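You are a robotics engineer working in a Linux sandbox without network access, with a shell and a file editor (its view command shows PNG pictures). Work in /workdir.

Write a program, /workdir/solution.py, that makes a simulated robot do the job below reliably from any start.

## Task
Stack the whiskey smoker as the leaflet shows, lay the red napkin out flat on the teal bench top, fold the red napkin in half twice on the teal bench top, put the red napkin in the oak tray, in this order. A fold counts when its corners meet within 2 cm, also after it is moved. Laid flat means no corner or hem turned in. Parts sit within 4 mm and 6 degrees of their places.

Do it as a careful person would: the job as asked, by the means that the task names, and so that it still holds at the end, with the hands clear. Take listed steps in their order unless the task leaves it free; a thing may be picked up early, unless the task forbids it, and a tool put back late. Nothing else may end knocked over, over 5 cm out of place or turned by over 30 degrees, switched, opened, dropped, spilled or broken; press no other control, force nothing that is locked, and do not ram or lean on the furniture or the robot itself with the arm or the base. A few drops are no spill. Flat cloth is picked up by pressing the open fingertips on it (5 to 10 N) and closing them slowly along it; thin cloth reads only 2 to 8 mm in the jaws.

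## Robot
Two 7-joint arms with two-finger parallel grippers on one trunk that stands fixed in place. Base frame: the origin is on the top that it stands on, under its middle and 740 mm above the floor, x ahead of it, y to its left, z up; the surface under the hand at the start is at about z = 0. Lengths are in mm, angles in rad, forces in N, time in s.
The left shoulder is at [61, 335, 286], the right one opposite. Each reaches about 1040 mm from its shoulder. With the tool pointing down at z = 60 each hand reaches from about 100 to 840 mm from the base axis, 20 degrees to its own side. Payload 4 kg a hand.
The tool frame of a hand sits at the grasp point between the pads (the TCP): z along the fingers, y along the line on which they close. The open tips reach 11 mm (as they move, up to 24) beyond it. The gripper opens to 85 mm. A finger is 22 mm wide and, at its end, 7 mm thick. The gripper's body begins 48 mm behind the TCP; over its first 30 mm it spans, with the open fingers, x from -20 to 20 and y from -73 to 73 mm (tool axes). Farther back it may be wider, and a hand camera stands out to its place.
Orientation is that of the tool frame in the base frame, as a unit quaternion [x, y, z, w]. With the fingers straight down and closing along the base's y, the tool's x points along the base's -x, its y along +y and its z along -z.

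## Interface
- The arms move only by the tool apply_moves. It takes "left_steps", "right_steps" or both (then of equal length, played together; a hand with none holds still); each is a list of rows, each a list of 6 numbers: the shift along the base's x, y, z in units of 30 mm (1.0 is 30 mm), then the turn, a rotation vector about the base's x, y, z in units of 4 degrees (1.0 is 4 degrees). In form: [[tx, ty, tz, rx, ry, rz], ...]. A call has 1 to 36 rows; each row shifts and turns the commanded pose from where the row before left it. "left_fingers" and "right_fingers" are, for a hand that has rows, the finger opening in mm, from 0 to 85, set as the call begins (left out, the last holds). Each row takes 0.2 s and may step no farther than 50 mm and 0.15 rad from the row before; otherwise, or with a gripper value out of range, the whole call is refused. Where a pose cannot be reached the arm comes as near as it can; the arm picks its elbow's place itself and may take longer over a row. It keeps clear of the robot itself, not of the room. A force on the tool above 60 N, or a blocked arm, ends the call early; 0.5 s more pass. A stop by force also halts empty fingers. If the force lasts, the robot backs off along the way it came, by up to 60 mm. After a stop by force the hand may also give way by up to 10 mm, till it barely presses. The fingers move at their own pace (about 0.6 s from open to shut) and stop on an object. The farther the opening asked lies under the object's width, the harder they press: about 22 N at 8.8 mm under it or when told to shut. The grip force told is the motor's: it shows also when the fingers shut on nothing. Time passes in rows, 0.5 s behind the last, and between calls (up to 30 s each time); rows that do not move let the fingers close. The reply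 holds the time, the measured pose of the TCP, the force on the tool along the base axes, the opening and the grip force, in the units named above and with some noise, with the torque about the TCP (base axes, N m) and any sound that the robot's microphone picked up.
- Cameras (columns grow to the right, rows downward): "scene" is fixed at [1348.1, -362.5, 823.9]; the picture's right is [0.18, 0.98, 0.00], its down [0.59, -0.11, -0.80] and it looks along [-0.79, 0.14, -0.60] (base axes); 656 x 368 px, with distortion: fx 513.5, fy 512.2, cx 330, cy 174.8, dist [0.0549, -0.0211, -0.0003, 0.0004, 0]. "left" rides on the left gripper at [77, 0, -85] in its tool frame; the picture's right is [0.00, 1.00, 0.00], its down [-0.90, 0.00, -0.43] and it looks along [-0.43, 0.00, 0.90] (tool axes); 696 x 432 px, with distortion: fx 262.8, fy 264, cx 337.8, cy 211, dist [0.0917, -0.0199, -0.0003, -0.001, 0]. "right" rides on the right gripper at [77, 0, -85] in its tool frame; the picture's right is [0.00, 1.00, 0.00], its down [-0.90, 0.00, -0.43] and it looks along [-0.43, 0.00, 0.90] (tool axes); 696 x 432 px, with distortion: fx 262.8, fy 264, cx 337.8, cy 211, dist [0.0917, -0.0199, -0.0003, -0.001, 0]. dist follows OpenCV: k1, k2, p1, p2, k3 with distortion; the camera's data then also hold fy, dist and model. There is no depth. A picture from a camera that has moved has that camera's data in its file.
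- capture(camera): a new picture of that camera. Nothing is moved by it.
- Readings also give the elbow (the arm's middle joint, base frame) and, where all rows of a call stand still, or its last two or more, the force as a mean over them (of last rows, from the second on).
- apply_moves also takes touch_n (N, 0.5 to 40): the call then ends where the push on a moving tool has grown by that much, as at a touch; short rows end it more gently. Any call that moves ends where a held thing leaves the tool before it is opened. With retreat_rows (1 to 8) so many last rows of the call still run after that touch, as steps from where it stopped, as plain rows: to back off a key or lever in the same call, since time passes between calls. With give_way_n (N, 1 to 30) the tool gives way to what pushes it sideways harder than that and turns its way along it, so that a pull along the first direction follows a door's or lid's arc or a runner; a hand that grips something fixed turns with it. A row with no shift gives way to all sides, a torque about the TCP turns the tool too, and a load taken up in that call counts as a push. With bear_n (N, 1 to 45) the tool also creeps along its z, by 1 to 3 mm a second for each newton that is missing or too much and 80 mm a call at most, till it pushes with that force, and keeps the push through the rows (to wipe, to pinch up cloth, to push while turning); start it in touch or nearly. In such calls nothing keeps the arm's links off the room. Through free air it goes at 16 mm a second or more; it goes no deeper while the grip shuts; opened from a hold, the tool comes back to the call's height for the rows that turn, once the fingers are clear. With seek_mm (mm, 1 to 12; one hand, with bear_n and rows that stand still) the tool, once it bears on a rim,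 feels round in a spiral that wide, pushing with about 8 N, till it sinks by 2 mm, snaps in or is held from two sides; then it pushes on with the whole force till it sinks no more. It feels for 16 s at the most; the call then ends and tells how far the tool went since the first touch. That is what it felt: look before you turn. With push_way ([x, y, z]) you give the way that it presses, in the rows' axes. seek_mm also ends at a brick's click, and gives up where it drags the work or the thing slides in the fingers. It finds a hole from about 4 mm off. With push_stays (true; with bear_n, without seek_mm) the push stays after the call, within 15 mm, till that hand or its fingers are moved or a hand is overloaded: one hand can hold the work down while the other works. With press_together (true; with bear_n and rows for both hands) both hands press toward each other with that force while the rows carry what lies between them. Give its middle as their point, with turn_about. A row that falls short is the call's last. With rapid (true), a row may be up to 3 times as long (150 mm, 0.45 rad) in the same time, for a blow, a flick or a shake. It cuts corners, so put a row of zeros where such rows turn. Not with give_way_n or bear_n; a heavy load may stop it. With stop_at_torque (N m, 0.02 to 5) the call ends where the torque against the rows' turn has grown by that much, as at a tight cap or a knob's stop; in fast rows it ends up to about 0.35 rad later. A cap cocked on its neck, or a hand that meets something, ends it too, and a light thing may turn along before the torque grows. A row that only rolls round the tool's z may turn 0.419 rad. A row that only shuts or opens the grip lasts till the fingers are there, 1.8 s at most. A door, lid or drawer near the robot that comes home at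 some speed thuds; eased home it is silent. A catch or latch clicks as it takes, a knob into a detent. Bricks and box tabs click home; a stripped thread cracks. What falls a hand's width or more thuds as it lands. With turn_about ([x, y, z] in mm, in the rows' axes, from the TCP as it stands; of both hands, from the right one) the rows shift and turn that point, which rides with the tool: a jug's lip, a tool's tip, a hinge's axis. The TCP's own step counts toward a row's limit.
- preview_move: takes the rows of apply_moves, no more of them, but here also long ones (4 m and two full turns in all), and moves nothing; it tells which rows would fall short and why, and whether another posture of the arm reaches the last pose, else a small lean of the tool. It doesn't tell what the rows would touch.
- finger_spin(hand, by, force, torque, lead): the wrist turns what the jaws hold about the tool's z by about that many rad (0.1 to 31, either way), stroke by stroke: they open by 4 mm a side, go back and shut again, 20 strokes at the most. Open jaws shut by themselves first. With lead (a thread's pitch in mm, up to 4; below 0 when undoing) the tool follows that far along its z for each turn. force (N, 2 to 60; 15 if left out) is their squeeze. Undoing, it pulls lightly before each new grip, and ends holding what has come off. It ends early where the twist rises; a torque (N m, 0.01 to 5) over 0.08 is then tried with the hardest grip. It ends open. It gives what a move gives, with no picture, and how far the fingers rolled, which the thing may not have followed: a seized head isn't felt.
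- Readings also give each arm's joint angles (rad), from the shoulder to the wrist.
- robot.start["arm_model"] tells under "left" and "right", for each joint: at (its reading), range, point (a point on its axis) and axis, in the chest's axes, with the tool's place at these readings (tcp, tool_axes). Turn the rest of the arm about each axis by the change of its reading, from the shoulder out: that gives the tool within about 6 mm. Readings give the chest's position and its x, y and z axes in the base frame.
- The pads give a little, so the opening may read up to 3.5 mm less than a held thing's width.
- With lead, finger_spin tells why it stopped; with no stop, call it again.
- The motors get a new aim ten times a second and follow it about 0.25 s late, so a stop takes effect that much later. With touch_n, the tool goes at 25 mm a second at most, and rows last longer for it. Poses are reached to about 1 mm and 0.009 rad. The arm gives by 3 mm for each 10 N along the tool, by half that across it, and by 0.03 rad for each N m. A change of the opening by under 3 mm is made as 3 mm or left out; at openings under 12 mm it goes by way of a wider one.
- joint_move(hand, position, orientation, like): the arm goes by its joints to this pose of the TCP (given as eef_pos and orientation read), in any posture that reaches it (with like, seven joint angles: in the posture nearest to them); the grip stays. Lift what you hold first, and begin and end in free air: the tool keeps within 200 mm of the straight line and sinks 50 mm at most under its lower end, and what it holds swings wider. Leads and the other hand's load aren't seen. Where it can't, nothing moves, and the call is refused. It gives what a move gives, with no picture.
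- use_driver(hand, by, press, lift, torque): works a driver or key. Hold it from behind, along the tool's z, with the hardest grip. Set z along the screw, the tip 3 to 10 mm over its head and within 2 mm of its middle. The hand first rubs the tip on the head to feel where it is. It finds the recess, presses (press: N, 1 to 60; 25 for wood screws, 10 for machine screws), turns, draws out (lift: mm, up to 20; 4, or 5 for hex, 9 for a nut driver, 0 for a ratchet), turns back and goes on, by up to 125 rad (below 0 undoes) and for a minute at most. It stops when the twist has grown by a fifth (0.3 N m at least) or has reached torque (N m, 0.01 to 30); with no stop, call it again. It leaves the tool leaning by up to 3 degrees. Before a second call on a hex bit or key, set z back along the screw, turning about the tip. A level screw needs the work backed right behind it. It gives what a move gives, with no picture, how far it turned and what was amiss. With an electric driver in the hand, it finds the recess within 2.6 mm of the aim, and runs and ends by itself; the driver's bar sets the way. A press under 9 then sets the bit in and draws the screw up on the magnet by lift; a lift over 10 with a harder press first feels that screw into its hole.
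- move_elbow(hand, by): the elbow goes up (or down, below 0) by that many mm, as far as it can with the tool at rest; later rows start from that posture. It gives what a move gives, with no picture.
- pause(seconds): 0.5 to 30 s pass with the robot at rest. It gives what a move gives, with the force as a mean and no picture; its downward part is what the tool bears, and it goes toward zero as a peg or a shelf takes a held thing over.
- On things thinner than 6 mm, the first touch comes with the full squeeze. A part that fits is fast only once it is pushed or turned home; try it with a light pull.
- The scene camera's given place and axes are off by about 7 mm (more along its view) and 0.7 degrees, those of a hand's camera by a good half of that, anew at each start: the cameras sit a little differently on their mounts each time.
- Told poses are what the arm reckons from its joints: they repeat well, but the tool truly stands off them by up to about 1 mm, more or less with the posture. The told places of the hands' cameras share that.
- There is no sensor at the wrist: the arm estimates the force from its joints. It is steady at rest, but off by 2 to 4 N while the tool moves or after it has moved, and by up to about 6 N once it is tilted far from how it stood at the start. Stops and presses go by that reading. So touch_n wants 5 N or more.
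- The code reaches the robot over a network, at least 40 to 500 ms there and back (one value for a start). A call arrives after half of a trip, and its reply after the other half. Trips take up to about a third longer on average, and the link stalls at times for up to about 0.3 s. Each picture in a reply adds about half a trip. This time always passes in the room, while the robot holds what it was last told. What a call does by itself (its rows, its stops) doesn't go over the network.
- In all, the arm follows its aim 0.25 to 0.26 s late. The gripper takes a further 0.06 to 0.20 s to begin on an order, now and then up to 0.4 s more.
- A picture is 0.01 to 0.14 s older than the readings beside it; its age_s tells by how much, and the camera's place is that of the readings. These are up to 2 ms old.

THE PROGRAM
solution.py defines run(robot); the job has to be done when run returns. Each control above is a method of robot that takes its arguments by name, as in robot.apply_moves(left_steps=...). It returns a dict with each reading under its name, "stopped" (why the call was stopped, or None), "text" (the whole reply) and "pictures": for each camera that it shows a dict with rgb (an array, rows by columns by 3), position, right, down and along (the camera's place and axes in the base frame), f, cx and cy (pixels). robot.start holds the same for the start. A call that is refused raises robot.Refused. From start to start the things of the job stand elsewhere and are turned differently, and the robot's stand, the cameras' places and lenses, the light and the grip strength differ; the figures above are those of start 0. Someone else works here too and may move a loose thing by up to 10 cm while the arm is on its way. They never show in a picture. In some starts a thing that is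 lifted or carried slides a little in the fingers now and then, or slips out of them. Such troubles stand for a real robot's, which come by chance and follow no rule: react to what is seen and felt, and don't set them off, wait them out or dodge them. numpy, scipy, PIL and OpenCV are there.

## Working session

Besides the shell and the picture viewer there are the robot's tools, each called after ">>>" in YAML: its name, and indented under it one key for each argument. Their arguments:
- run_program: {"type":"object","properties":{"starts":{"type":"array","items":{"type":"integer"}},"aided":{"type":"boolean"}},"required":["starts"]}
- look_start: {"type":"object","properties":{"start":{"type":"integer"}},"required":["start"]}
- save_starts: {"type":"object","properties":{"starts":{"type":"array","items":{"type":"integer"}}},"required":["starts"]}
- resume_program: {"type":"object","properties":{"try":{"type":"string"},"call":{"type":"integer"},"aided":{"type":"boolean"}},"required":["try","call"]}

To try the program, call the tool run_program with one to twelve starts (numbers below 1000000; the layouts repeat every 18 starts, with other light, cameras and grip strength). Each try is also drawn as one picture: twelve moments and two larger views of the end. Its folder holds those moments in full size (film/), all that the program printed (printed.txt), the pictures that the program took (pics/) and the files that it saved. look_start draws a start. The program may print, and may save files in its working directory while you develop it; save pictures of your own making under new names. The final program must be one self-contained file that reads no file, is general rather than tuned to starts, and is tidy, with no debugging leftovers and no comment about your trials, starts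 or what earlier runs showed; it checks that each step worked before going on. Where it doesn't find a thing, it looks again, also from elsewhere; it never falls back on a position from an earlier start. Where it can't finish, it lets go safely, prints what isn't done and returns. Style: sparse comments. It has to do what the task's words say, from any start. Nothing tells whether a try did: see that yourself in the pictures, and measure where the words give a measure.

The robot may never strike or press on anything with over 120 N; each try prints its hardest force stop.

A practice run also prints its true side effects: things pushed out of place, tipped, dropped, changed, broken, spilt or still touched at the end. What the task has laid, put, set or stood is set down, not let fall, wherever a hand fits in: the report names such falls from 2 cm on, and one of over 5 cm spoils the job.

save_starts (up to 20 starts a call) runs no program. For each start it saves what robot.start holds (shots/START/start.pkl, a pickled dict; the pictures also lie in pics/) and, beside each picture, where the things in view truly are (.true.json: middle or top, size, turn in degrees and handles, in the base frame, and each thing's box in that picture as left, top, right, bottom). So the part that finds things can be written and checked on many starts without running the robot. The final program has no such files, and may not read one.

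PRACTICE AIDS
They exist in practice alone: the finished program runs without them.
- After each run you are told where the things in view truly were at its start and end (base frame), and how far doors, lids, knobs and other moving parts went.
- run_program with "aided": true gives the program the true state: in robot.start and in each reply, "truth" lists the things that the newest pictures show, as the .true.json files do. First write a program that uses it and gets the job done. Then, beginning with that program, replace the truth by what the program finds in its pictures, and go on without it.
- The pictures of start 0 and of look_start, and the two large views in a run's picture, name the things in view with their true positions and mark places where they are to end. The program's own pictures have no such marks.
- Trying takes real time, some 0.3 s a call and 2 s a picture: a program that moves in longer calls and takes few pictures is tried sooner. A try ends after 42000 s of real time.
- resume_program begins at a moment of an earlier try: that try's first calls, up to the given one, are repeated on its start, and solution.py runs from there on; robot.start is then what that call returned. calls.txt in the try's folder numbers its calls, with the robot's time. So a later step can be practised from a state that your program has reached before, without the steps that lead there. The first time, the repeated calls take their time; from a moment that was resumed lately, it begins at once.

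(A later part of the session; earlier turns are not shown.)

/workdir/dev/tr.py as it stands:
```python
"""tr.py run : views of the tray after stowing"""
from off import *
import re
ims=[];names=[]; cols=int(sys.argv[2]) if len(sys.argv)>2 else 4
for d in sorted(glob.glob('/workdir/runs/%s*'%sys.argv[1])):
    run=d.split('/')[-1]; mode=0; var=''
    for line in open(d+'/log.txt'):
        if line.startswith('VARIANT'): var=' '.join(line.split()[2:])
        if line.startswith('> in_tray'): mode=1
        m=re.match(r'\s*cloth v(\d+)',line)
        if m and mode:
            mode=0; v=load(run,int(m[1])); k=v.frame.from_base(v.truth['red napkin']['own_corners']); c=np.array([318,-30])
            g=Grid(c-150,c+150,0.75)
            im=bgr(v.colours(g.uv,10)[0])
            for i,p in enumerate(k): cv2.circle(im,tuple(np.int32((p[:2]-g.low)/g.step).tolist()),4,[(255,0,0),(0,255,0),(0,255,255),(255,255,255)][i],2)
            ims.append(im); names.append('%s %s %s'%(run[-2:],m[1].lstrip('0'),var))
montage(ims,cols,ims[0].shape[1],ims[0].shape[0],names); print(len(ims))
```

>>> run_program:
  starts: [54,55,56,57,58,59,60,61,62,63,64,65]
  aided: true

```text
start 54: the program ran to its end; ended at 153 s after 105 calls; force stops 0; side effects: none; picture: runs/047_start54/film.png
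truly, at the start (base frame, mm): slate coaster middle [655.0, -147.0, 9.0], turned 132.0 degrees; tasting glass middle [657.0, -324.0, 33.0], turned 142.0 degrees; smoker chimney middle [587.0, -459.0, 18.0], turned 145.0 degrees; chip basket middle [500.0, -401.0, 12.0], turned 111.0 degrees; smoker lid middle [518.0, -288.0, 16.0], turned 101.0 degrees; red napkin middle [398.0, -69.0, 21.0], its own corners [[453.0, -134.0, 1.0], [340.0, -124.0, 1.0], [337.0, 47.0, 1.0], [497.0, -27.0, 1.0]], 31% lying open; teal bench top top [318.0, -177.0, 0.0], turned 135.0 degrees; leaflet middle [433.0, -564.0, 133.0], turned 133.0 degrees
truly, at the end (base frame, mm): slate coaster middle [724.0, -217.0, 9.0], turned 130.0 degrees; tasting glass middle [724.0, -217.0, 44.0], turned 159.0 degrees; smoker chimney middle [757.0, -408.0, 18.0], turned 9.0 degrees; chip basket middle [500.0, -401.0, 12.0], turned 111.0 degrees; smoker lid middle [518.0, -288.0, 16.0], turned 101.0 degrees; red napkin middle [398.0, -69.0, 21.0], its own corners [[453.0, -134.0, 1.0], [340.0, -124.0, 1.0], [337.0, 47.0, 1.0], [497.0, -27.0, 1.0]], 31% lying open; teal bench top top [318.0, -177.0, 0.0], turned 135.0 degrees; tray top [173.0, 152.0, 6.0], turned 135.0 degrees; leaflet middle [433.0, -564.0, 133.0], turned 133.0 degrees; oak tray middle [173.0, 152.0, 13.0], turned 135.0 degrees
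ution.py", line 777, in pick
    raise Failed(f'the {part.name} could not be picked up')
<run_path>.Failed: the smoker chimney could not be picked up

start 55: the program ran to its end; ended at 561 s after 356 calls; force stops 0; side effects: none; picture: runs/047_start55/film.png
truly, at the start (base frame, mm): slate coaster middle [656.0, -227.0, 9.0], turned 155.0 degrees; tasting glass middle [729.0, -394.0, 33.0], turned 121.0 degrees; smoker chimney middle [650.0, -440.0, 18.0], turned 133.0 degrees; chip basket middle [570.0, -326.0, 12.0], turned 152.0 degrees; smoker lid middle [516.0, -246.0, 16.0], turned 134.0 degrees; red napkin middle [398.0, -69.0, 21.0], its own corners [[453.0, -134.0, 1.0], [340.0, -124.0, 1.0], [337.0, 47.0, 1.0], [497.0, -27.0, 1.0]], 31% lying open; teal bench top top [318.0, -177.0, 0.0], turned 135.0 degrees; leaflet middle [406.0, -484.0, 133.0], turned 150.0 degrees
truly, at the end (base frame, mm): slate coaster middle [682.0, -256.0, 9.0], turned 153.0 degrees; tasting glass middle [682.0, -256.0, 44.0], turned 134.0 degrees; smoker chimney middle [682.0, -255.0, 87.0], turned 149.0 degrees; smoker lid middle [682.0, -256.0, 121.0], turned 138.0 degrees; red napkin middle [376.0, -123.0, 6.0], its own corners [[421.0, -271.0, 9.0], [442.0, 38.0, 1.0], [263.0, -138.0, 13.0], [414.0, -262.0, 19.0]], 47% lying open; teal bench top top [318.0, -177.0, 0.0], turned 135.0 degrees; tray top [173.0, 152.0, 6.0], turned 135.0 degrees; leaflet middle [406.0, -484.0, 133.0], turned 150.0 degrees; oak tray middle [173.0, 152.0, 13.0], turned 135.0 degrees
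0 0 dev time limit

start 56: the program ran to its end; ended at 586 s after 363 calls; force stops 0; side effects: none; picture: runs/047_start56/film.png
truly, at the start (base frame, mm): slate coaster middle [586.0, -248.0, 9.0], turned 144.0 degrees; tasting glass middle [740.0, -219.0, 33.0], turned 102.0 degrees; smoker chimney middle [705.0, -340.0, 18.0], turned 163.0 degrees; chip basket middle [564.0, -416.0, 12.0], turned 151.0 degrees; smoker lid middle [467.0, -295.0, 16.0], turned 140.0 degrees; red napkin middle [398.0, -69.0, 21.0], its own corners [[453.0, -134.0, 1.0], [340.0, -124.0, 1.0], [337.0, 47.0, 1.0], [497.0, -27.0, 1.0]], 31% lying open; teal bench top top [318.0, -177.0, 0.0], turned 135.0 degrees; tray top [173.0, 152.0, 6.0], turned 135.0 degrees; leaflet middle [442.0, -504.0, 133.0], turned 134.0 degrees; oak tray middle [173.0, 152.0, 13.0], turned 135.0 degrees
truly, at the end (base frame, mm): slate coaster middle [599.0, -326.0, 9.0], turned 144.0 degrees; tasting glass middle [600.0, -325.0, 44.0], turned 101.0 degrees; smoker chimney middle [600.0, -326.0, 87.0], turned 165.0 degrees; smoker lid middle [599.0, -326.0, 121.0], turned 104.0 degrees; red napkin middle [163.0, 166.0, 11.0], its own corners [[51.0, 155.0, 13.0], [54.0, 159.0, 13.0], [66.0, 137.0, 13.0], [63.0, 149.0, 10.0]], 25% lying open; teal bench top top [318.0, -177.0, 0.0], turned 135.0 degrees; tray top [173.0, 152.0, 6.0], turned 135.0 degrees; oak tray middle [173.0, 152.0, 13.0], turned 135.0 degrees; leaflet middle [442.0, -504.0, 133.0], turned 134.0 degrees
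0 1 25

start 57: the program ran to its end; ended at 572 s after 319 calls; force stops 0; side effects: none; picture: runs/047_start57/film.png
truly, at the start (base frame, mm): slate coaster middle [594.0, -215.0, 9.0], turned 125.0 degrees; tasting glass middle [728.0, -304.0, 33.0], turned 160.0 degrees; smoker chimney middle [594.0, -460.0, 18.0], turned 141.0 degrees; chip basket middle [562.0, -324.0, 12.0], turned 134.0 degrees; smoker lid middle [469.0, -297.0, 16.0], turned 124.0 degrees; red napkin middle [398.0, -69.0, 21.0], its own corners [[453.0, -134.0, 1.0], [340.0, -124.0, 1.0], [337.0, 47.0, 1.0], [497.0, -27.0, 1.0]], 31% lying open; teal bench top top [318.0, -177.0, 0.0], turned 135.0 degrees; tray top [173.0, 152.0, 6.0], turned 135.0 degrees; leaflet middle [454.0, -549.0, 133.0], turned 138.0 degrees
truly, at the end (base frame, mm): slate coaster middle [667.0, -267.0, 9.0], turned 128.0 degrees; tasting glass middle [667.0, -266.0, 44.0], turned -178.0 degrees; smoker chimney middle [667.0, -266.0, 87.0], turned 162.0 degrees; smoker lid middle [667.0, -266.0, 121.0], turned 125.0 degrees; red napkin middle [390.0, -134.0, 3.0], its own corners [[441.0, 81.0, 1.0], [580.0, -200.0, 11.0], [454.0, -224.0, 9.0], [212.0, -68.0, 18.0]], 75% lying open; teal bench top top [318.0, -177.0, 0.0], turned 135.0 degrees; tray top [173.0, 152.0, 6.0], turned 135.0 degrees; oak tray middle [173.0, 152.0, 13.0], turned 135.0 degrees; leaflet middle [454.0, -549.0, 133.0], turned 138.0 degrees
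0 dev time limit

start 58: the program ran to its end; ended at 561 s after 333 calls; force stops 0; side effects: none; picture: runs/047_start58/film.png
truly, at the start (base frame, mm): slate coaster middle [608.0, -103.0, 9.0], turned 152.0 degrees; tasting glass middle [677.0, -320.0, 33.0], turned 103.0 degrees; smoker chimney middle [632.0, -406.0, 18.0], turned 133.0 degrees; chip basket middle [544.0, -330.0, 12.0], turned 156.0 degrees; smoker lid middle [520.0, -261.0, 16.0], turned 128.0 degrees; red napkin middle [398.0, -69.0, 21.0], its own corners [[453.0, -134.0, 1.0], [340.0, -124.0, 1.0], [337.0, 47.0, 1.0], [497.0, -27.0, 1.0]], 31% lying open; teal bench top top [318.0, -177.0, 0.0], turned 135.0 degrees; tray top [173.0, 152.0, 6.0], turned 135.0 degrees; leaflet middle [463.0, -500.0, 133.0], turned 138.0 degrees; oak tray middle [173.0, 152.0, 13.0], turned 135.0 degrees
truly, at the end (base frame, mm): slate coaster middle [722.0, -213.0, 9.0], turned 151.0 degrees; tasting glass middle [722.0, -213.0, 44.0], turned 124.0 degrees; smoker chimney middle [722.0, -214.0, 87.0], turned 164.0 degrees; smoker lid middle [722.0, -214.0, 121.0], turned 129.0 degrees; red napkin middle [519.0, -125.0, 2.0], its own corners [[685.0, -168.0, 32.0], [598.0, 60.0, -41.0], [458.0, -30.0, 1.0], [416.0, -320.0, 10.0]], 79% lying open; teal bench top top [318.0, -177.0, 0.0], turned 135.0 degrees; tray top [173.0, 152.0, 6.0], turned 135.0 degrees; leaflet middle [463.0, -500.0, 133.0], turned 138.0 degrees; oak tray middle [173.0, 152.0, 13.0], turned 135.0 degrees
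0 dev time limit

start 59: the program ran to its end; ended at 466 s after 235 calls; force stops 0; side effects: none; picture: runs/047_start59/film.png
truly, at the start (base frame, mm): slate coaster middle [605.0, -286.0, 9.0], turned 135.0 degrees; tasting glass middle [713.0, -185.0, 33.0], turned 155.0 degrees; smoker chimney middle [722.0, -340.0, 18.0], turned 115.0 degrees; chip basket middle [506.0, -394.0, 12.0], turned 141.0 degrees; smoker lid middle [399.0, -268.0, 16.0], turned 101.0 degrees; red napkin middle [398.0, -69.0, 21.0], its own corners [[453.0, -134.0, 1.0], [340.0, -124.0, 1.0], [337.0, 47.0, 1.0], [497.0, -27.0, 1.0]], 31% lying open; teal bench top top [318.0, -177.0, 0.0], turned 135.0 degrees; tray top [173.0, 152.0, 6.0], turned 135.0 degrees; leaflet middle [446.0, -565.0, 133.0], turned 136.0 degrees; oak tray middle [173.0, 152.0, 13.0], turned 135.0 degrees
truly, at the end (base frame, mm): slate coaster middle [598.0, -328.0, 9.0], turned 135.0 degrees; tasting glass middle [599.0, -327.0, 44.0], turned 153.0 degrees; smoker chimney middle [600.0, -327.0, 87.0], turned 116.0 degrees; smoker lid middle [600.0, -327.0, 121.0], turned 90.0 degrees; red napkin middle [166.0, 165.0, 9.0], its own corners [[71.0, 158.0, 24.0], [65.0, 161.0, 7.0], [55.0, 163.0, 22.0], [66.0, 167.0, 28.0]], 26% lying open; teal bench top top [318.0, -177.0, 0.0], turned 135.0 degrees; tray top [173.0, 152.0, 6.0], turned 135.0 degrees; oak tray middle [173.0, 152.0, 13.0], turned 135.0 degrees; leaflet middle [446.0, -565.0, 133.0], turned 136.0 degrees
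1 22

start 60: the program ran to its end; ended at 561 s after 340 calls; force stops 0; side effects: none; picture: runs/047_start60/film.png
truly, at the start (base frame, mm): slate coaster middle [628.0, -165.0, 9.0], turned 156.0 degrees; tasting glass middle [683.0, -300.0, 33.0], turned 114.0 degrees; smoker chimney middle [544.0, -460.0, 18.0], turned 120.0 degrees; chip basket middle [558.0, -264.0, 12.0], turned 144.0 degrees; smoker lid middle [464.0, -252.0, 16.0], turned 141.0 degrees; red napkin middle [398.0, -69.0, 21.0], its own corners [[453.0, -134.0, 1.0], [340.0, -124.0, 1.0], [337.0, 47.0, 1.0], [497.0, -27.0, 1.0]], 31% lying open; teal bench top top [318.0, -177.0, 0.0], turned 135.0 degrees; tray top [173.0, 152.0, 6.0], turned 135.0 degrees; leaflet middle [375.0, -519.0, 133.0], turned 133.0 degrees; oak tray middle [173.0, 152.0, 13.0], turned 135.0 degrees
truly, at the end (base frame, mm): slate coaster middle [697.0, -237.0, 9.0], turned 156.0 degrees; tasting glass middle [697.0, -236.0, 44.0], turned 125.0 degrees; smoker chimney middle [697.0, -236.0, 87.0], turned 143.0 degrees; smoker lid middle [697.0, -236.0, 121.0], turned 143.0 degrees; red napkin middle [388.0, -39.0, 13.0], its own corners [[229.0, -58.0, 1.0], [525.0, 27.0, 1.0], [542.0, -23.0, 1.0], [372.0, -64.0, 1.0]], 34% lying open; teal bench top top [318.0, -177.0, 0.0], turned 135.0 degrees; tray top [173.0, 152.0, 6.0], turned 135.0 degrees; oak tray middle [173.0, 152.0, 13.0], turned 135.0 degrees; leaflet middle [375.0, -519.0, 133.0], turned 133.0 degrees
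0 0 dev time limit

start 61: the program ran to its end; ended at 609 s after 389 calls; force stops 0; side effects: none; picture: runs/047_start61/film.png
truly, at the start (base frame, mm): slate coaster middle [639.0, -242.0, 9.0], turned 113.0 degrees; tasting glass middle [731.0, -381.0, 33.0], turned 100.0 degrees; smoker chimney middle [627.0, -449.0, 18.0], turned 112.0 degrees; chip basket middle [468.0, -405.0, 12.0], turned 164.0 degrees; smoker lid middle [520.0, -307.0, 16.0], turned 143.0 degrees; red napkin middle [398.0, -69.0, 21.0], its own corners [[453.0, -134.0, 1.0], [340.0, -124.0, 1.0], [337.0, 47.0, 1.0], [497.0, -27.0, 1.0]], 31% lying open; teal bench top top [318.0, -177.0, 0.0], turned 135.0 degrees; tray top [173.0, 152.0, 6.0], turned 135.0 degrees; oak tray middle [173.0, 152.0, 13.0], turned 135.0 degrees; leaflet middle [423.0, -569.0, 133.0], turned 132.0 degrees
truly, at the end (base frame, mm): slate coaster middle [670.0, -267.0, 9.0], turned 112.0 degrees; tasting glass middle [670.0, -266.0, 44.0], turned 113.0 degrees; smoker chimney middle [670.0, -266.0, 87.0], turned 130.0 degrees; smoker lid middle [670.0, -265.0, 121.0], turned 132.0 degrees; red napkin middle [164.0, 159.0, 11.0], its own corners [[50.0, 154.0, 18.0], [58.0, 158.0, 10.0], [63.0, 146.0, 19.0], [66.0, 151.0, 20.0]], 24% lying open; teal bench top top [318.0, -177.0, 0.0], turned 135.0 degrees; tray top [173.0, 152.0, 6.0], turned 135.0 degrees; oak tray middle [173.0, 152.0, 13.0], turned 135.0 degrees; leaflet middle [423.0, -569.0, 133.0], turned 132.0 degrees
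0 dev time limit

start 62: the program ran to its end; ended at 552 s after 311 calls; force stops 0; side effects: none; picture: runs/047_start62/film.png
truly, at the start (base frame, mm): slate coaster middle [615.0, -169.0, 9.0], turned 105.0 degrees; tasting glass middle [660.0, -326.0, 33.0], turned 145.0 degrees; smoker chimney middle [619.0, -434.0, 18.0], turned 102.0 degrees; chip basket middle [572.0, -353.0, 12.0], turned 145.0 degrees; smoker lid middle [507.0, -329.0, 16.0], turned 115.0 degrees; red napkin middle [398.0, -69.0, 21.0], its own corners [[453.0, -134.0, 1.0], [340.0, -124.0, 1.0], [337.0, 47.0, 1.0], [497.0, -27.0, 1.0]], 31% lying open; teal bench top top [318.0, -177.0, 0.0], turned 135.0 degrees; tray top [173.0, 152.0, 6.0], turned 135.0 degrees; leaflet middle [452.0, -515.0, 133.0], turned 131.0 degrees
truly, at the end (base frame, mm): slate coaster middle [687.0, -249.0, 9.0], turned 105.0 degrees; tasting glass middle [687.0, -249.0, 44.0], turned 163.0 degrees; smoker chimney middle [687.0, -248.0, 87.0], turned 119.0 degrees; smoker lid middle [687.0, -248.0, 121.0], turned 119.0 degrees; red napkin middle [420.0, -79.0, 1.0], its own corners [[651.0, -72.0, 10.0], [414.0, 144.0, 1.0], [198.0, -90.0, 15.0], [411.0, -262.0, 5.0]], 98% lying open; teal bench top top [318.0, -177.0, 0.0], turned 135.0 degrees; tray top [173.0, 152.0, 6.0], turned 135.0 degrees; leaflet middle [452.0, -515.0, 133.0], turned 131.0 degrees; oak tray middle [173.0, 152.0, 13.0], turned 135.0 degrees
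0 dev time limit

start 63: the program ran to its end; ended at 590 s after 343 calls; force stops 0; side effects: none; picture: runs/047_start63/film.png
truly, at the start (base frame, mm): slate coaster middle [608.0, -182.0, 9.0], turned 149.0 degrees; tasting glass middle [710.0, -270.0, 33.0], turned 125.0 degrees; smoker chimney middle [676.0, -435.0, 18.0], turned 150.0 degrees; chip basket middle [588.0, -384.0, 12.0], turned 102.0 degrees; smoker lid middle [518.0, -325.0, 16.0], turned 137.0 degrees; red napkin middle [398.0, -69.0, 21.0], its own corners [[453.0, -134.0, 1.0], [340.0, -124.0, 1.0], [337.0, 47.0, 1.0], [497.0, -27.0, 1.0]], 31% lying open; teal bench top top [318.0, -177.0, 0.0], turned 135.0 degrees; tray top [173.0, 152.0, 6.0], turned 135.0 degrees; leaflet middle [444.0, -537.0, 133.0], turned 119.0 degrees
truly, at the end (base frame, mm): slate coaster middle [684.0, -258.0, 9.0], turned 150.0 degrees; tasting glass middle [683.0, -257.0, 44.0], turned 136.0 degrees; smoker chimney middle [684.0, -256.0, 87.0], turned 167.0 degrees; smoker lid middle [685.0, -256.0, 121.0], turned 143.0 degrees; red napkin middle [428.0, -57.0, 1.0], its own corners [[421.0, 174.0, 1.0], [213.0, -67.0, 10.0], [433.0, -291.0, 2.0], [632.0, -44.0, 15.0]], 99% lying open; teal bench top top [318.0, -177.0, 0.0], turned 135.0 degrees; tray top [173.0, 152.0, 6.0], turned 135.0 degrees; oak tray middle [173.0, 152.0, 13.0], turned 135.0 degrees; leaflet middle [444.0, -537.0, 133.0], turned 119.0 degrees
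0 dev time limit

start 64: the program ran to its end; ended at 465 s after 269 calls; force stops 0; side effects: none; picture: runs/047_start64/film.png
truly, at the start (base frame, mm): slate coaster middle [613.0, -176.0, 9.0], turned 108.0 degrees; tasting glass middle [786.0, -240.0, 33.0], turned 147.0 degrees; smoker chimney middle [659.0, -411.0, 18.0], turned 167.0 degrees; chip basket middle [532.0, -369.0, 12.0], turned 110.0 degrees; smoker lid middle [495.0, -277.0, 16.0], turned 148.0 degrees; red napkin middle [398.0, -69.0, 21.0], its own corners [[453.0, -134.0, 1.0], [340.0, -124.0, 1.0], [337.0, 47.0, 1.0], [497.0, -27.0, 1.0]], 31% lying open; teal bench top top [318.0, -177.0, 0.0], turned 135.0 degrees; tray top [173.0, 152.0, 6.0], turned 135.0 degrees; leaflet middle [440.0, -507.0, 133.0], turned 127.0 degrees; oak tray middle [173.0, 152.0, 13.0], turned 135.0 degrees
truly, at the end (base frame, mm): slate coaster middle [686.0, -247.0, 9.0], turned 101.0 degrees; tasting glass middle [685.0, -246.0, 44.0], turned 147.0 degrees; smoker chimney middle [685.0, -247.0, 87.0], turned -172.0 degrees; smoker lid middle [686.0, -246.0, 121.0], turned 148.0 degrees; red napkin middle [165.0, 161.0, 9.0], its own corners [[59.0, 152.0, 10.0], [50.0, 157.0, 7.0], [50.0, 158.0, 9.0], [61.0, 151.0, 9.0]], 25% lying open; teal bench top top [318.0, -177.0, 0.0], turned 135.0 degrees; tray top [173.0, 152.0, 6.0], turned 135.0 degrees; oak tray middle [173.0, 152.0, 13.0], turned 135.0 degrees; leaflet middle [439.0, -509.0, 133.0], turned 127.0 degrees
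1 13

start 65: the program ran to its end; ended at 478 s after 293 calls; force stops 0; side effects: sm napkin is still touched; picture: runs/047_start65/film.png
truly, at the start (base frame, mm): slate coaster middle [629.0, -223.0, 9.0], turned 116.0 degrees; tasting glass middle [745.0, -310.0, 33.0], turned 147.0 degrees; smoker chimney middle [664.0, -400.0, 18.0], turned 123.0 degrees; chip basket middle [547.0, -320.0, 12.0], turned 129.0 degrees; smoker lid middle [460.0, -311.0, 16.0], turned 138.0 degrees; red napkin middle [398.0, -69.0, 21.0], its own corners [[453.0, -134.0, 1.0], [340.0, -124.0, 1.0], [337.0, 47.0, 1.0], [497.0, -27.0, 1.0]], 31% lying open; teal bench top top [318.0, -177.0, 0.0], turned 135.0 degrees; tray top [173.0, 152.0, 6.0], turned 135.0 degrees; leaflet middle [439.0, -551.0, 133.0], turned 140.0 degrees
truly, at the end (base frame, mm): slate coaster middle [678.0, -261.0, 9.0], turned 115.0 degrees; tasting glass middle [677.0, -260.0, 44.0], turned 155.0 degrees; smoker chimney middle [677.0, -260.0, 87.0], turned 137.0 degrees; smoker lid middle [677.0, -260.0, 121.0], turned 141.0 degrees; red napkin middle [490.0, 33.0, 55.0], its own corners [[556.0, 108.0, 7.0], [438.0, 39.0, 193.0], [453.0, 26.0, 6.0], [630.0, 14.0, -28.0]], 27% lying open; teal bench top top [318.0, -177.0, 0.0], turned 135.0 degrees; tray top [173.0, 152.0, 6.0], turned 135.0 degrees; oak tray middle [173.0, 152.0, 13.0], turned 135.0 degrees; leaflet middle [439.0, -551.0, 133.0], turned 140.0 degrees
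0 a pose is out of reach
```

```bash
cd /workdir/dev && cp -r ../src src_047 && python3 S.py 047 && python3 sq.py 047 1 4
```

```text
047s54 !slip#55 !slip#66 Traceback (most recent call la@153 end 153
047s55 S124 | v25:31 v28:98 v32:97 v35:100 smooth v36:100 [2 36 0] F1 v40:52(6,11) F2 xseco v46:51(326) =False@316 | v47:51 v48:51 trail v50:36 v53:67 v56:98 v59:98 smooth v60:98 [1 30 1] F1 v64:52(4,6) =False@497 | v65:52 v66:52 trail v68:32 FAILED dev time limit@561 end 561
047s56 S127 | v25:31 v28:91 v31:99 smooth v32:99 [1 30 1] F1 v36:50(3,6) F2 xseco v42:47(330) =False@286 | v43:47 v44:47 trail v46:28 v49:71 v52:83 v55:98 smooth v56:98 v59:99 [0 30 0] F1 v62:50(8,9) F2 v74:25(10) stow v81:25(25) =True@586 end 586
047s57 S164 | v25:31 v28:95 v31:99 smooth v32:99 [2 36 1] F1 v36:51(4,5) F2 xseco v42:49(334) =False@338 | v43:49 v44:49 trail v46:31 !slip#218 v49:32 v52:41 !slip#260 v55:30 !slip#279 v58:19 trail v60:30 FAILED dev time limit@572 end 572
047s58 S176 | v27:31 v30:97 v33:99 smooth v34:99 [1 30 1] F1 v38:50(7,9) F2 xseco v44:47(331)x =False@337 | v45:47 v46:47 trail !slip#211 v48:45 v49:45 trail !slip#225 v51:45 v52:45 v55:50 trail v57:32 v60:80 v63:91 FAILED dev time limit@561 end 561
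047s59 S179 | v28:31 v31:96 !slip#134 v34:74 v37:99 smooth v38:100 [2 30 0] F1 v42:51(2,14) F2 v54:26(28) stow v61:26(21) =True@464 end 464
047s60 S139 | v25:31 v28:98 v31:99 smooth v32:99 [1 30 1] F1 v36:50(4,8) =False@260 | v37:50 v38:50 trail v41:30 v44:42 v47:100 smooth v48:100 [0 30 0] F1 v51:50(2,6) F2 !slip#267 xseco v57:50(330) F2 v69:26(23) stow v76:26(23) =False@529 | v77:26 v78:26 trail FAILED dev time limit@561 end 561
047s61 S135 | v27:31 v30:95 v33:98 v36:97 !slip#178 !slip#187 v41:28 !blk#209 recover | v44:28 !slip#250 v49:17 trail v51:31 v54:94 v57:98 smooth v58:99 [2 30 0] F1 v62:50(6,13) F2 v74:26(20) stow v81:24(16)x =False@608 | FAILED dev time limit@608 end 608
047s62 S218 | v30:31 v33:96 v36:98 smooth v37:98 [2 30 1] F1 v41:50(6,7) =False@356 | v42:50 v43:50 trail v45:28 !slip#249 v49:59 !slip#265 v52:40 v55:91 FAILED dev time limit@552 end 552
047s63 S150 | v28:31 v31:99 v34:99 smooth v35:99 [2 36 0] F1 !slip#160 v39:51(3,5) F2 xseco v45:50(330) =False@333 | v46:50 trail v48:37 v51:66 v54:65 v57:69 v60:50 v63:89 FAILED dev time limit@590 end 590
047s64 S154 | v28:31 v31:97 v35:94 v38:98 !slip#177 v41:98 smooth smooth v42:98 [2 30 0] F1 v46:52(4,4) F2 v58:26(9) stow v65:25(13) =True@464 end 464
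047s65 S131 | v25:31 v28:90 v31:88 !slip#150 v34:23 v37:73 v40:95 v43:97 smooth v44:97 [2 36 1] F1 v48:49(14,17) F2 !slip#257 xseco v54:48(334) =False@446 | v55:48 v56:48 trail recover FAILED a pose is out of reach@478 end 478
14
```

View /workdir/view/a.png

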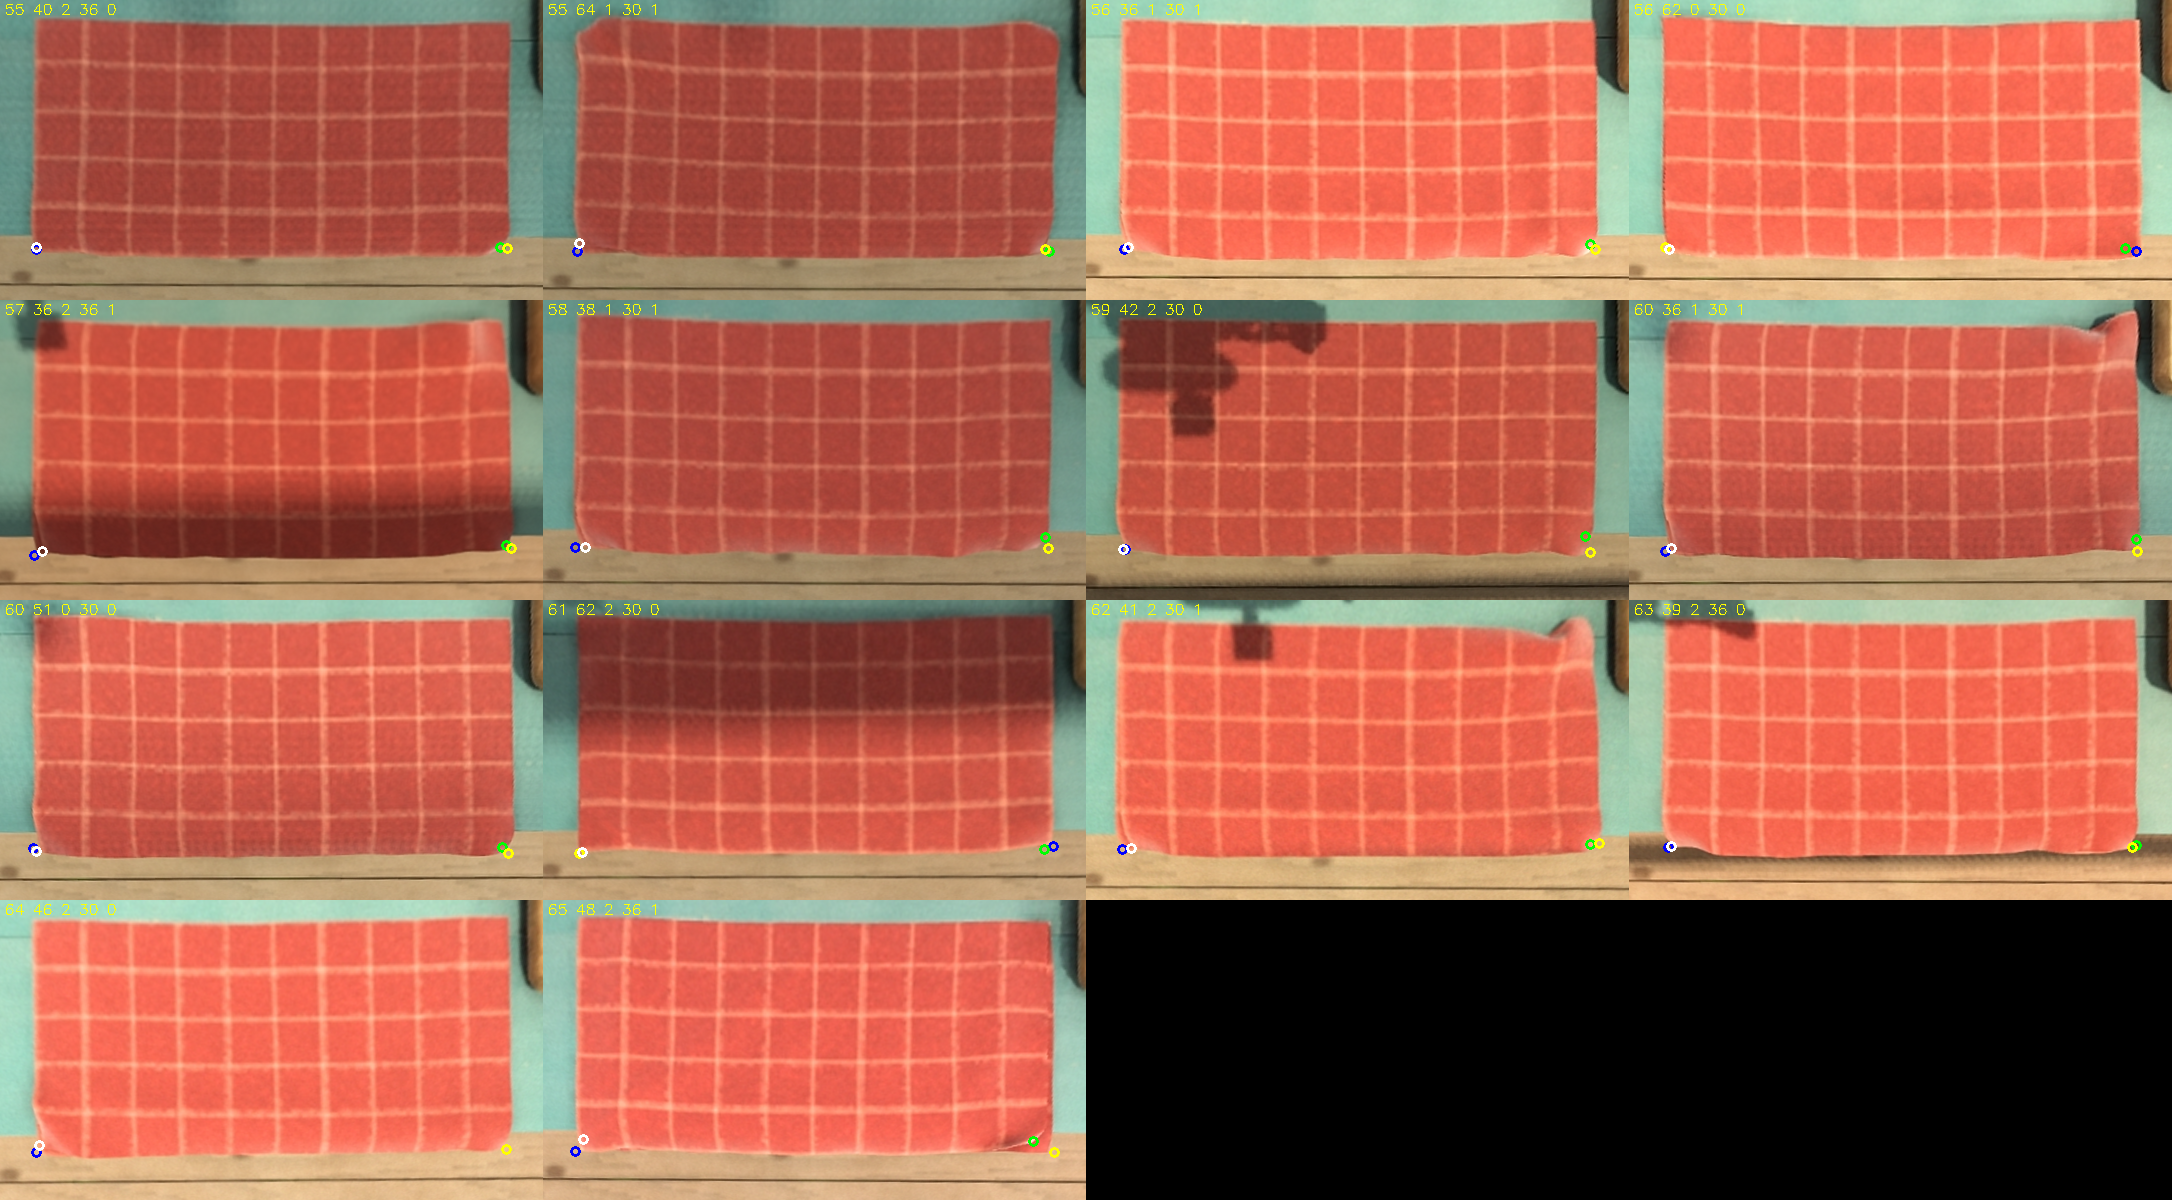

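```bash
cd /workdir/runs && for s in 55 56 57 58 63 65 60; do echo == $s; sed -n '/^> second_fold/,/^RUN/p' 047_start$s/log.txt | cut -c1-150 | grep -vE 'look|NAP|cloth' | awk '/^RUN/{exit} {print}' | head -24 | grep -E 'w[0-9]\.[0-9] |RES|box|second|bear|left the'; done
```

```text
== 55
> second_fold [[-155.6, 38.0], [177.7, 41.5]] [[-159.3, 202.2], [176.2, 206.3]]
 #191 t293 l(-136.9 215.6 17.5 h116 p0 r62 s-175) w2.0 g29 Fz4  
 #192 t294 l(-136.8 215.7 17.4 h116 p0 r62 s-175) w2.0 g29 Fz4  
RES grip_hems [[-152, 203, 8], [170, 200, -5], [174, 200, -9], [-153, 200, 6]] top 14.0 max 328 s 41
 #197 t299 r(-143.4 46.6 22.9 h179 p0 r-4 s0) w46.0 g1 Fz7 {'bear_n': 8} 
 #198 t300 r(-120.5 48.6 25.6 h179 p0 r-4 s0) w3.6 g0 Fz3  
 #199 t301 r(-120.2 48.3 25.3 h179 p0 r-4 s0) w0.4 g29 Fz2  
RES gather [[-151, 202, 8], [170, 200, -5], [174, 200, -9], [-154, 199, 6]] top 14.0 max 328 s 43
RES drop_hems [[-151, 205, 1], [171, 199, -5], [174, 200, -9], [-152, 198, -10]] top 11.0 max 326 s 45
< second_fold False
== 56
> second_fold [[-149.5, 39.7], [184.2, 40.0]] [[-151.5, 204.0], [183.2, 203.7]]
 #160 t256 l(-128.2 217.0 17.2 h116 p-0 r62 s-175) w1.6 g32 Fz3  
 #161 t257 l(-128.2 217.0 17.2 h116 p-0 r62 s-175) w1.6 g32 Fz3  
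RES grip_hems [[-146, 201, -10], [179, 198, -10], [182, 202, -7], [-148, 203, 7]] top 11.0 max 331 s 37
 #166 t262 r(-142.0 47.8 23.9 h179 p0 r-4 s0) w45.6 g0 Fz3 {'bear_n': 8} 
 #167 t264 r(-119.4 47.8 26.3 h180 p-0 r-4 s0) w2.7 g0 Fz3  
 #168 t264 r(-119.3 47.6 26.3 h180 p-0 r-4 s0) w0.0 g26 Fz1  
RES gather [[-147, 202, -9], [179, 194, -14], [184, 202, -11], [-148, 203, 7]] top 26.0 max 332 s 39
RES drop_hems [[-145, 197, -31], [180, 193, -14], [185, 201, -12], [-143, 202, -31]] top 7.0 max 330 s 41
< second_fold False
== 57
> second_fold [[-148.8, 38.1], [181.3, 36.6]] [[-151.6, 201.5], [186.1, 198.7]]
 #167 t311 l(-128.2 216.7 16.0 h116 p0 r62 s-175) w2.0 g21 Fz2  
 #168 t312 l(-128.2 216.7 16.1 h116 p0 r62 s-175) w2.0 g20 Fz2  
RES grip_hems [[-150, 203, 6], [181, 197, -3], [185, 199, -3], [-144, 201, 6]] top 11.0 max 335 s 37
 #173 t319 r(-135.7 45.8 23.3 h180 p0 r-4 s0) w46.1 g1 Fz6 {'bear_n': 8} 
 #174 t321 r(-112.4 47.1 25.8 h180 p1 r-4 s0) w3.2 g0 Fz4  
 #175 t322 r(-113.0 46.9 25.7 h180 p0 r-4 s0) w0.0 g17 Fz2  
RES gather [[-150, 203, 6], [182, 197, -3], [185, 199, -3], [-144, 201, 6]] top 25.0 max 335 s 39
RES drop_hems [[-149, 204, -9], [182, 197, -3], [185, 199, -3], [-142, 202, -7]] top 14.0 max 334 s 41
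< second_fold False
== 58
> second_fold [[-153.8, 34.6], [178.3, 38.2]] [[-156.4, 199.5], [175.9, 198.5]]
 #176 t306 l(-132.4 216.8 14.7 h116 p0 r62 s-175) w1.9 g34 Fz5  
 #177 t307 l(-132.5 216.7 15.0 h116 p0 r62 s-175) w1.9 g34 Fz4  
RES grip_hems [[-153, 202, 3], [174, 194, -13], [176, 200, -9], [-149, 202, 5]] top 14.0 max 330 s 39
 #182 t313 r(-148.4 42.1 23.7 h179 p0 r-3 s0) w45.6 g1 Fz8 {'bear_n': 8} 
 #183 t314 r(-126.2 43.2 25.7 h179 p0 r-4 s0) w3.6 g2 Fz6  
 #184 t315 r(-125.4 42.8 25.9 h179 p0 r-4 s0) w0.0 g28 Fz6  
RES gather [[-153, 202, 3], [174, 192, -16], [177, 201, -14], [-149, 202, 5]] top 25.0 max 331 s 41
RES drop_hems [[-154, 197, -32], [174, 192, -16], [177, 201, -14], [-148, 198, -30]] top 8.0 max 331 s 43
< second_fold False
== 63
> second_fold [[-151.9, 38.0], [178.2, 37.7]] [[-155.0, 203.2], [176.8, 205.0]]
 #175 t301 l(-132.8 216.3 17.6 h116 p0 r62 s-175) w1.6 g34 Fz1  
 #176 t302 l(-132.8 216.3 17.6 h116 p0 r62 s-175) w1.6 g34 Fz1  
RES grip_hems [[-152, 200, 2], [177, 198, -7], [175, 200, -3], [-146, 202, 8]] top 13.0 max 329 s 40
 #181 t307 r(-138.8 46.1 23.4 h180 p0 r-4 s0) w45.6 g0 Fz5 {'bear_n': 8} 
 #182 t309 r(-116.9 46.3 26.2 h180 p0 r-4 s0) w3.2 g0 Fz4  
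 #183 t310 r(-115.8 46.2 26.3 h180 p0 r-4 s0) w0.0 g28 Fz2  
RES gather [[-153, 200, 2], [177, 198, -7], [175, 200, -3], [-146, 202, 8]] top 25.0 max 330 s 42
RES drop_hems [[-153, 200, -3], [177, 198, -7], [175, 200, -3], [-148, 204, -3]] top 14.0 max 330 s 44
< second_fold False
== 65
> second_fold [[-151.8, 36.6], [181.4, 39.6]] [[-153.2, 200.6], [180.5, 202.2]]
 #250 t421 l(-130.9 216.6 17.9 h116 p-0 r63 s-174) w2.0 g38 Fz2  
 #251 t422 l(-130.9 216.6 17.9 h116 p-0 r63 s-174) w2.0 g37 Fz2  
RES grip_hems [[-153, 205, 9], [168, 196, 2], [183, 204, -3], [-144, 194, 4]] top 12.0 max 336 s 49
 #256 t428 r(-138.0 44.9 23.4 h180 p0 r-4 s0) w45.5 g1 Fz5 {'bear_n': 8} 
 #257 t430 r(-114.6 45.4 25.9 h180 p-0 r-4 s0) w3.2 g0 Fz1  in row 3 (right hand): the held thing left the tool; the comma
 #258 t431 r(-114.6 45.5 26.9 h180 p-0 r-4 s0) w0.0 g31 Fz-1  
RES gather [[-153, 205, 9], [168, 197, 2], [183, 202, -7], [-144, 194, 5]] top 25.0 max 336 s 51
RES drop_hems [[-151, 205, -7], [168, 197, 2], [183, 202, -7], [-143, 191, -11]] top 17.0 max 334 s 53
< second_fold False
== 60
> second_fold [[-153.0, 34.9], [182.9, 39.6]] [[-153.1, 206.4], [184.3, 205.2]]
 #260 t429 l(-130.2 216.5 16.8 h116 p0 r63 s-175) w1.9 g41 Fz-0  
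 #261 t430 l(-130.3 216.5 16.8 h116 p0 r63 s-175) w1.9 g41 Fz-0  
RES grip_hems [[-149, 204, 7], [176, 200, -6], [181, 204, -5], [-145, 208, 10]] top 14.0 max 330 s 52
 #266 t437 r(-146.9 42.8 22.9 h179 p-0 r-4 s0) w45.1 g1 Fz8 {'bear_n': 8} 
 #267 t439 r(-124.2 45.0 25.5 h179 p0 r-4 s0) w4.0 g0 Fz-0  in row 3 (right hand): the held thing left the tool; the comma
 #268 t440 r(-124.4 44.6 26.3 h179 p0 r-4 s0) w0.0 g33 Fz-1  
RES gather [[-149, 204, 8], [176, 200, -5], [181, 204, -5], [-145, 208, 11]] top 21.0 max 330 s 54
RES drop_hems [[-149, 202, -10], [176, 200, -6], [181, 204, -5], [-146, 204, -10]] top 10.0 max 330 s 56
< second_fold False
```

```bash
cd /workdir/runs && sed -n '/^> add smoker chimney/,$p' 047_start54/log.txt | cut -c1-150 | head -90
```

```text
(no output)
```

```bash
cd /workdir/dev && python3 sq.py 047 2 5 && cp ../view/a.png ../view/b.png && python3 tr.py 047; cd ../runs; for s in 56 59 60 61 64; do echo == $s; grep -E '^RES (second|slip|drop|stow|end|grip|gather|iron)|^box \[168|^VARI| r\(.*r-4 s0\) w[0-9]\.[0-9] g[1-4][0-9]' 047_start$s/log.txt | tail -14 | cut -c1-140; done
```

```text
12
5
== 56
box [168, 168, 20] None
VARIANT 21 0 30 0
RES grip_hems [[180, 203, 9], [172, 201, 6], [-151, 199, 5], [-149, 202, 6]] top 12.0 max 331 s 63
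 #327 t533 r(-123.2 46.4 25.8 h180 p0 r-4 s0) w0.8 g32 Fz4  
RES gather [[180, 203, 8], [172, 201, 5], [-151, 199, 5], [-149, 201, 6]] top 26.0 max 331 s 65
RES second_fold [[185, 204, 5], [180, 203, 3], [180, 196, 10], [172, 199, 12]] top 26.0 max 15 s 67
RES slip_off [[185, 205, 5], [179, 204, 3], [180, 197, 10], [172, 200, 12]] top 30.0 max 15 s 70
RES drop_hems [[185, 206, 2], [179, 204, 1], [186, 197, 3], [177, 200, 3]] top 30.0 max 10 s 72
box [168, 168, 26] [([181.0, 44.0], 3), ([187.0, 208.0], 4), ([21.0, 223.0], 5), ([25.0, 53.0], 1)]
RES grip_hems [[184, 206, 9], [180, 203, 8], [187, 197, 8], [180, 200, 8]] top 31.0 max 10 s 75
RES stow [[374, -114, 30], [375, -110, 30], [375, -115, 21], [375, -108, 24]] top 53.0 max 11 s 77
RES stow [[407, -115, 13], [408, -110, 13], [384, -117, 13], [394, -111, 10]] top 43.0 max 25 s 79
box [168, 168, 20] [([410.0, -120.0], 6), ([425.0, 47.0], 0), ([255.0, 57.0], 4), ([246.0, -103.0], 2)]
RES end [[407, -115, 13], [408, -110, 13], [384, -117, 13], [394, -111, 10]] top 43.0 max 25 s 82
== 59
VARIANT 5 2 30 0
RES slip_off [[-148, 201, -5], [173, 192, -13], [178, 204, -5], [-150, 201, -4]] top 6.0 max 327 s 41
RES grip_hems [[-146, 206, 6], [174, 193, -13], [177, 203, -5], [-147, 207, 7]] top 13.0 max 324 s 43
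 #200 t399 r(-124.1 45.8 24.9 h179 p0 r-4 s0) w1.6 g30 Fz0  
RES gather [[-146, 206, 7], [174, 193, -13], [178, 204, -5], [-147, 207, 8]] top 17.0 max 325 s 45
RES second_fold [[167, 203, 14], [178, 194, -13], [184, 204, 2], [163, 204, 15]] top 27.0 max 34 s 47
RES slip_off [[167, 203, 14], [178, 194, -13], [184, 204, 2], [163, 204, 15]] top 21.0 max 34 s 50
RES drop_hems [[171, 206, 12], [179, 194, -13], [185, 204, -3], [168, 209, 9]] top 16.0 max 29 s 52
box [168, 168, 26] [([175.0, 39.0], 2), ([184.0, 214.0], 10), ([20.0, 220.0], 2), ([6.0, 52.0], 2)]
RES grip_hems [[171, 207, 9], [174, 190, 2], [185, 204, 10], [168, 210, 10]] top 16.0 max 22 s 55
RES stow [[373, -103, 30], [377, -108, 15], [374, -117, 26], [373, -99, 34]] top 37.0 max 21 s 57
RES stow [[394, -102, 24], [400, -104, 7], [408, -109, 22], [403, -99, 28]] top 28.0 max 22 s 59
box [168, 168, 20] [([418.0, -111.0], 5), ([417.0, 50.0], 1), ([246.0, 58.0], 4), ([244.0, -114.0], 7)]
RES end [[394, -102, 24], [400, -104, 7], [408, -109, 22], [403, -99, 28]] top 28.0 max 22 s 62
== 60
 #268 t440 r(-124.4 44.6 26.3 h179 p0 r-4 s0) w0.0 g33 Fz-1  
RES gather [[-149, 204, 8], [176, 200, -5], [181, 204, -5], [-145, 208, 11]] top 21.0 max 330 s 54
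RES drop_hems [[-149, 202, -10], [176, 200, -6], [181, 204, -5], [-146, 204, -10]] top 10.0 max 330 s 56
RES grip_hems [[-150, 201, 6], [176, 200, -5], [181, 204, -5], [-147, 203, 8]] top 14.0 max 331 s 58
 #289 t476 r(-114.0 53.4 25.5 h181 p0 r-4 s0) w1.6 g41 Fz2  
RES gather [[-150, 201, 6], [178, 200, -6], [182, 204, -6], [-147, 203, 8]] top 19.0 max 333 s 60
RES second_fold [[183, 191, 10], [183, 200, -4], [188, 203, -3], [174, 193, 12]] top 25.0 max 23 s 62
RES slip_off [[183, 192, 10], [183, 200, -6], [189, 204, -2], [174, 195, 12]] top 21.0 max 22 s 65
RES drop_hems [[185, 204, 8], [181, 198, -14], [187, 205, -13], [180, 208, 4]] top 18.0 max 23 s 67
box [168, 168, 26] [([179.0, 43.0], 4), ([192.0, 212.0], 11), ([22.0, 222.0], 9), ([11.0, 56.0], 3)]
RES grip_hems [[183, 205, 11], [183, 203, 9], [186, 212, 13], [179, 208, 12]] top 17.0 max 10 s 70
RES stow [[375, -105, 30], [377, -107, 30], [375, -109, 37], [376, -103, 34]] top 41.0 max 8 s 72
RES stow [[395, -108, 15], [416, -108, 7], [418, -109, 14], [409, -106, 19]] top 21.0 max 23 s 74
box [168, 168, 20] [([426.0, -114.0], 7), ([437.0, 45.0], 1), ([272.0, 75.0], 4), ([247.0, -91.0], 10)]
== 61
VARIANT 5 2 30 0
RES slip_off [[183, 200, -2], [177, 202, -3], [-149, 204, -3], [-148, 204, 10]] top 10.0 max 332 s 61
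RES grip_hems [[183, 200, -2], [177, 202, -3], [-149, 202, 6], [-144, 205, 8]] top 11.0 max 332 s 63
 #353 t555 r(-122.1 46.7 29.3 h181 p0 r-4 s0) w4.0 g15 Fz8  
 #354 t556 r(-120.2 48.1 30.2 h180 p0 r-4 s0) w1.7 g27 Fz8  
RES gather [[183, 200, -2], [176, 201, -3], [-149, 202, 6], [-144, 204, 8]] top 18.0 max 332 s 65
RES second_fold [[191, 199, -5], [184, 200, -6], [180, 197, 12], [171, 200, 15]] top 22.0 max 28 s 67
RES slip_off [[190, 200, -6], [183, 201, -7], [180, 197, 12], [171, 200, 15]] top 21.0 max 28 s 70
RES drop_hems [[191, 200, -6], [183, 201, -7], [181, 202, 2], [172, 203, 2]] top 15.0 max 20 s 72
box [168, 168, 26] [([180.0, 36.0], 4), ([190.0, 202.0], 6), ([27.0, 222.0], 6), ([10.0, 52.0], 3)]
RES grip_hems [[191, 200, 7], [177, 197, 4], [183, 202, 7], [176, 202, 7]] top 15.0 max 15 s 75
RES stow [[379, -117, 26], [381, -106, 23], [379, -109, 28], [379, -102, 28]] top 37.0 max 15 s 77
RES stow [[407, -117, 18], [404, -108, 10], [392, -113, 19], [394, -107, 20]] top 31.0 max 16 s 79
box [168, 168, 20] None
== 64
VARIANT 5 2 30 0
RES slip_off [[-150, 202, -1], [179, 200, -8], [179, 200, -4], [-148, 198, 0]] top 9.0 max 330 s 45
RES grip_hems [[-150, 202, 7], [179, 200, -8], [179, 200, -4], [-146, 201, 7]] top 13.0 max 330 s 47
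 #233 t407 r(-122.8 47.1 25.3 h180 p0 r-4 s0) w1.3 g37 Fz2  
RES gather [[-150, 202, 7], [179, 200, -8], [178, 200, -3], [-147, 200, 7]] top 26.0 max 330 s 49
RES second_fold [[178, 195, 12], [186, 200, -7], [185, 200, -3], [170, 195, 12]] top 30.0 max 25 s 51
RES slip_off [[179, 196, 12], [186, 200, -7], [185, 200, -3], [170, 195, 12]] top 43.0 max 25 s 54
RES drop_hems [[184, 206, -2], [186, 200, -6], [186, 201, -3], [178, 200, -1]] top 35.0 max 9 s 56
box [168, 168, 26] [([177.0, 36.0], 1), ([190.0, 207.0], 8), ([24.0, 218.0], 5), ([16.0, 51.0], 1)]
RES grip_hems [[186, 208, 10], [186, 200, 6], [186, 201, 6], [180, 200, 6]] top 34.0 max 10 s 59
RES stow [[372, -112, 32], [374, -115, 26], [374, -115, 27], [374, -108, 26]] top 38.0 max 8 s 61
RES stow [[397, -111, 10], [407, -114, 7], [408, -113, 9], [395, -111, 9]] top 20.0 max 13 s 63
box [168, 168, 20] [([409.0, -113.0], 2), ([417.0, 43.0], 0), ([250.0, 60.0], 2), ([233.0, -106.0], 9)]
RES end [[397, -111, 10], [407, -114, 7], [408, -113, 9], [395, -111, 9]] top 20.0 max 13 s 66
```

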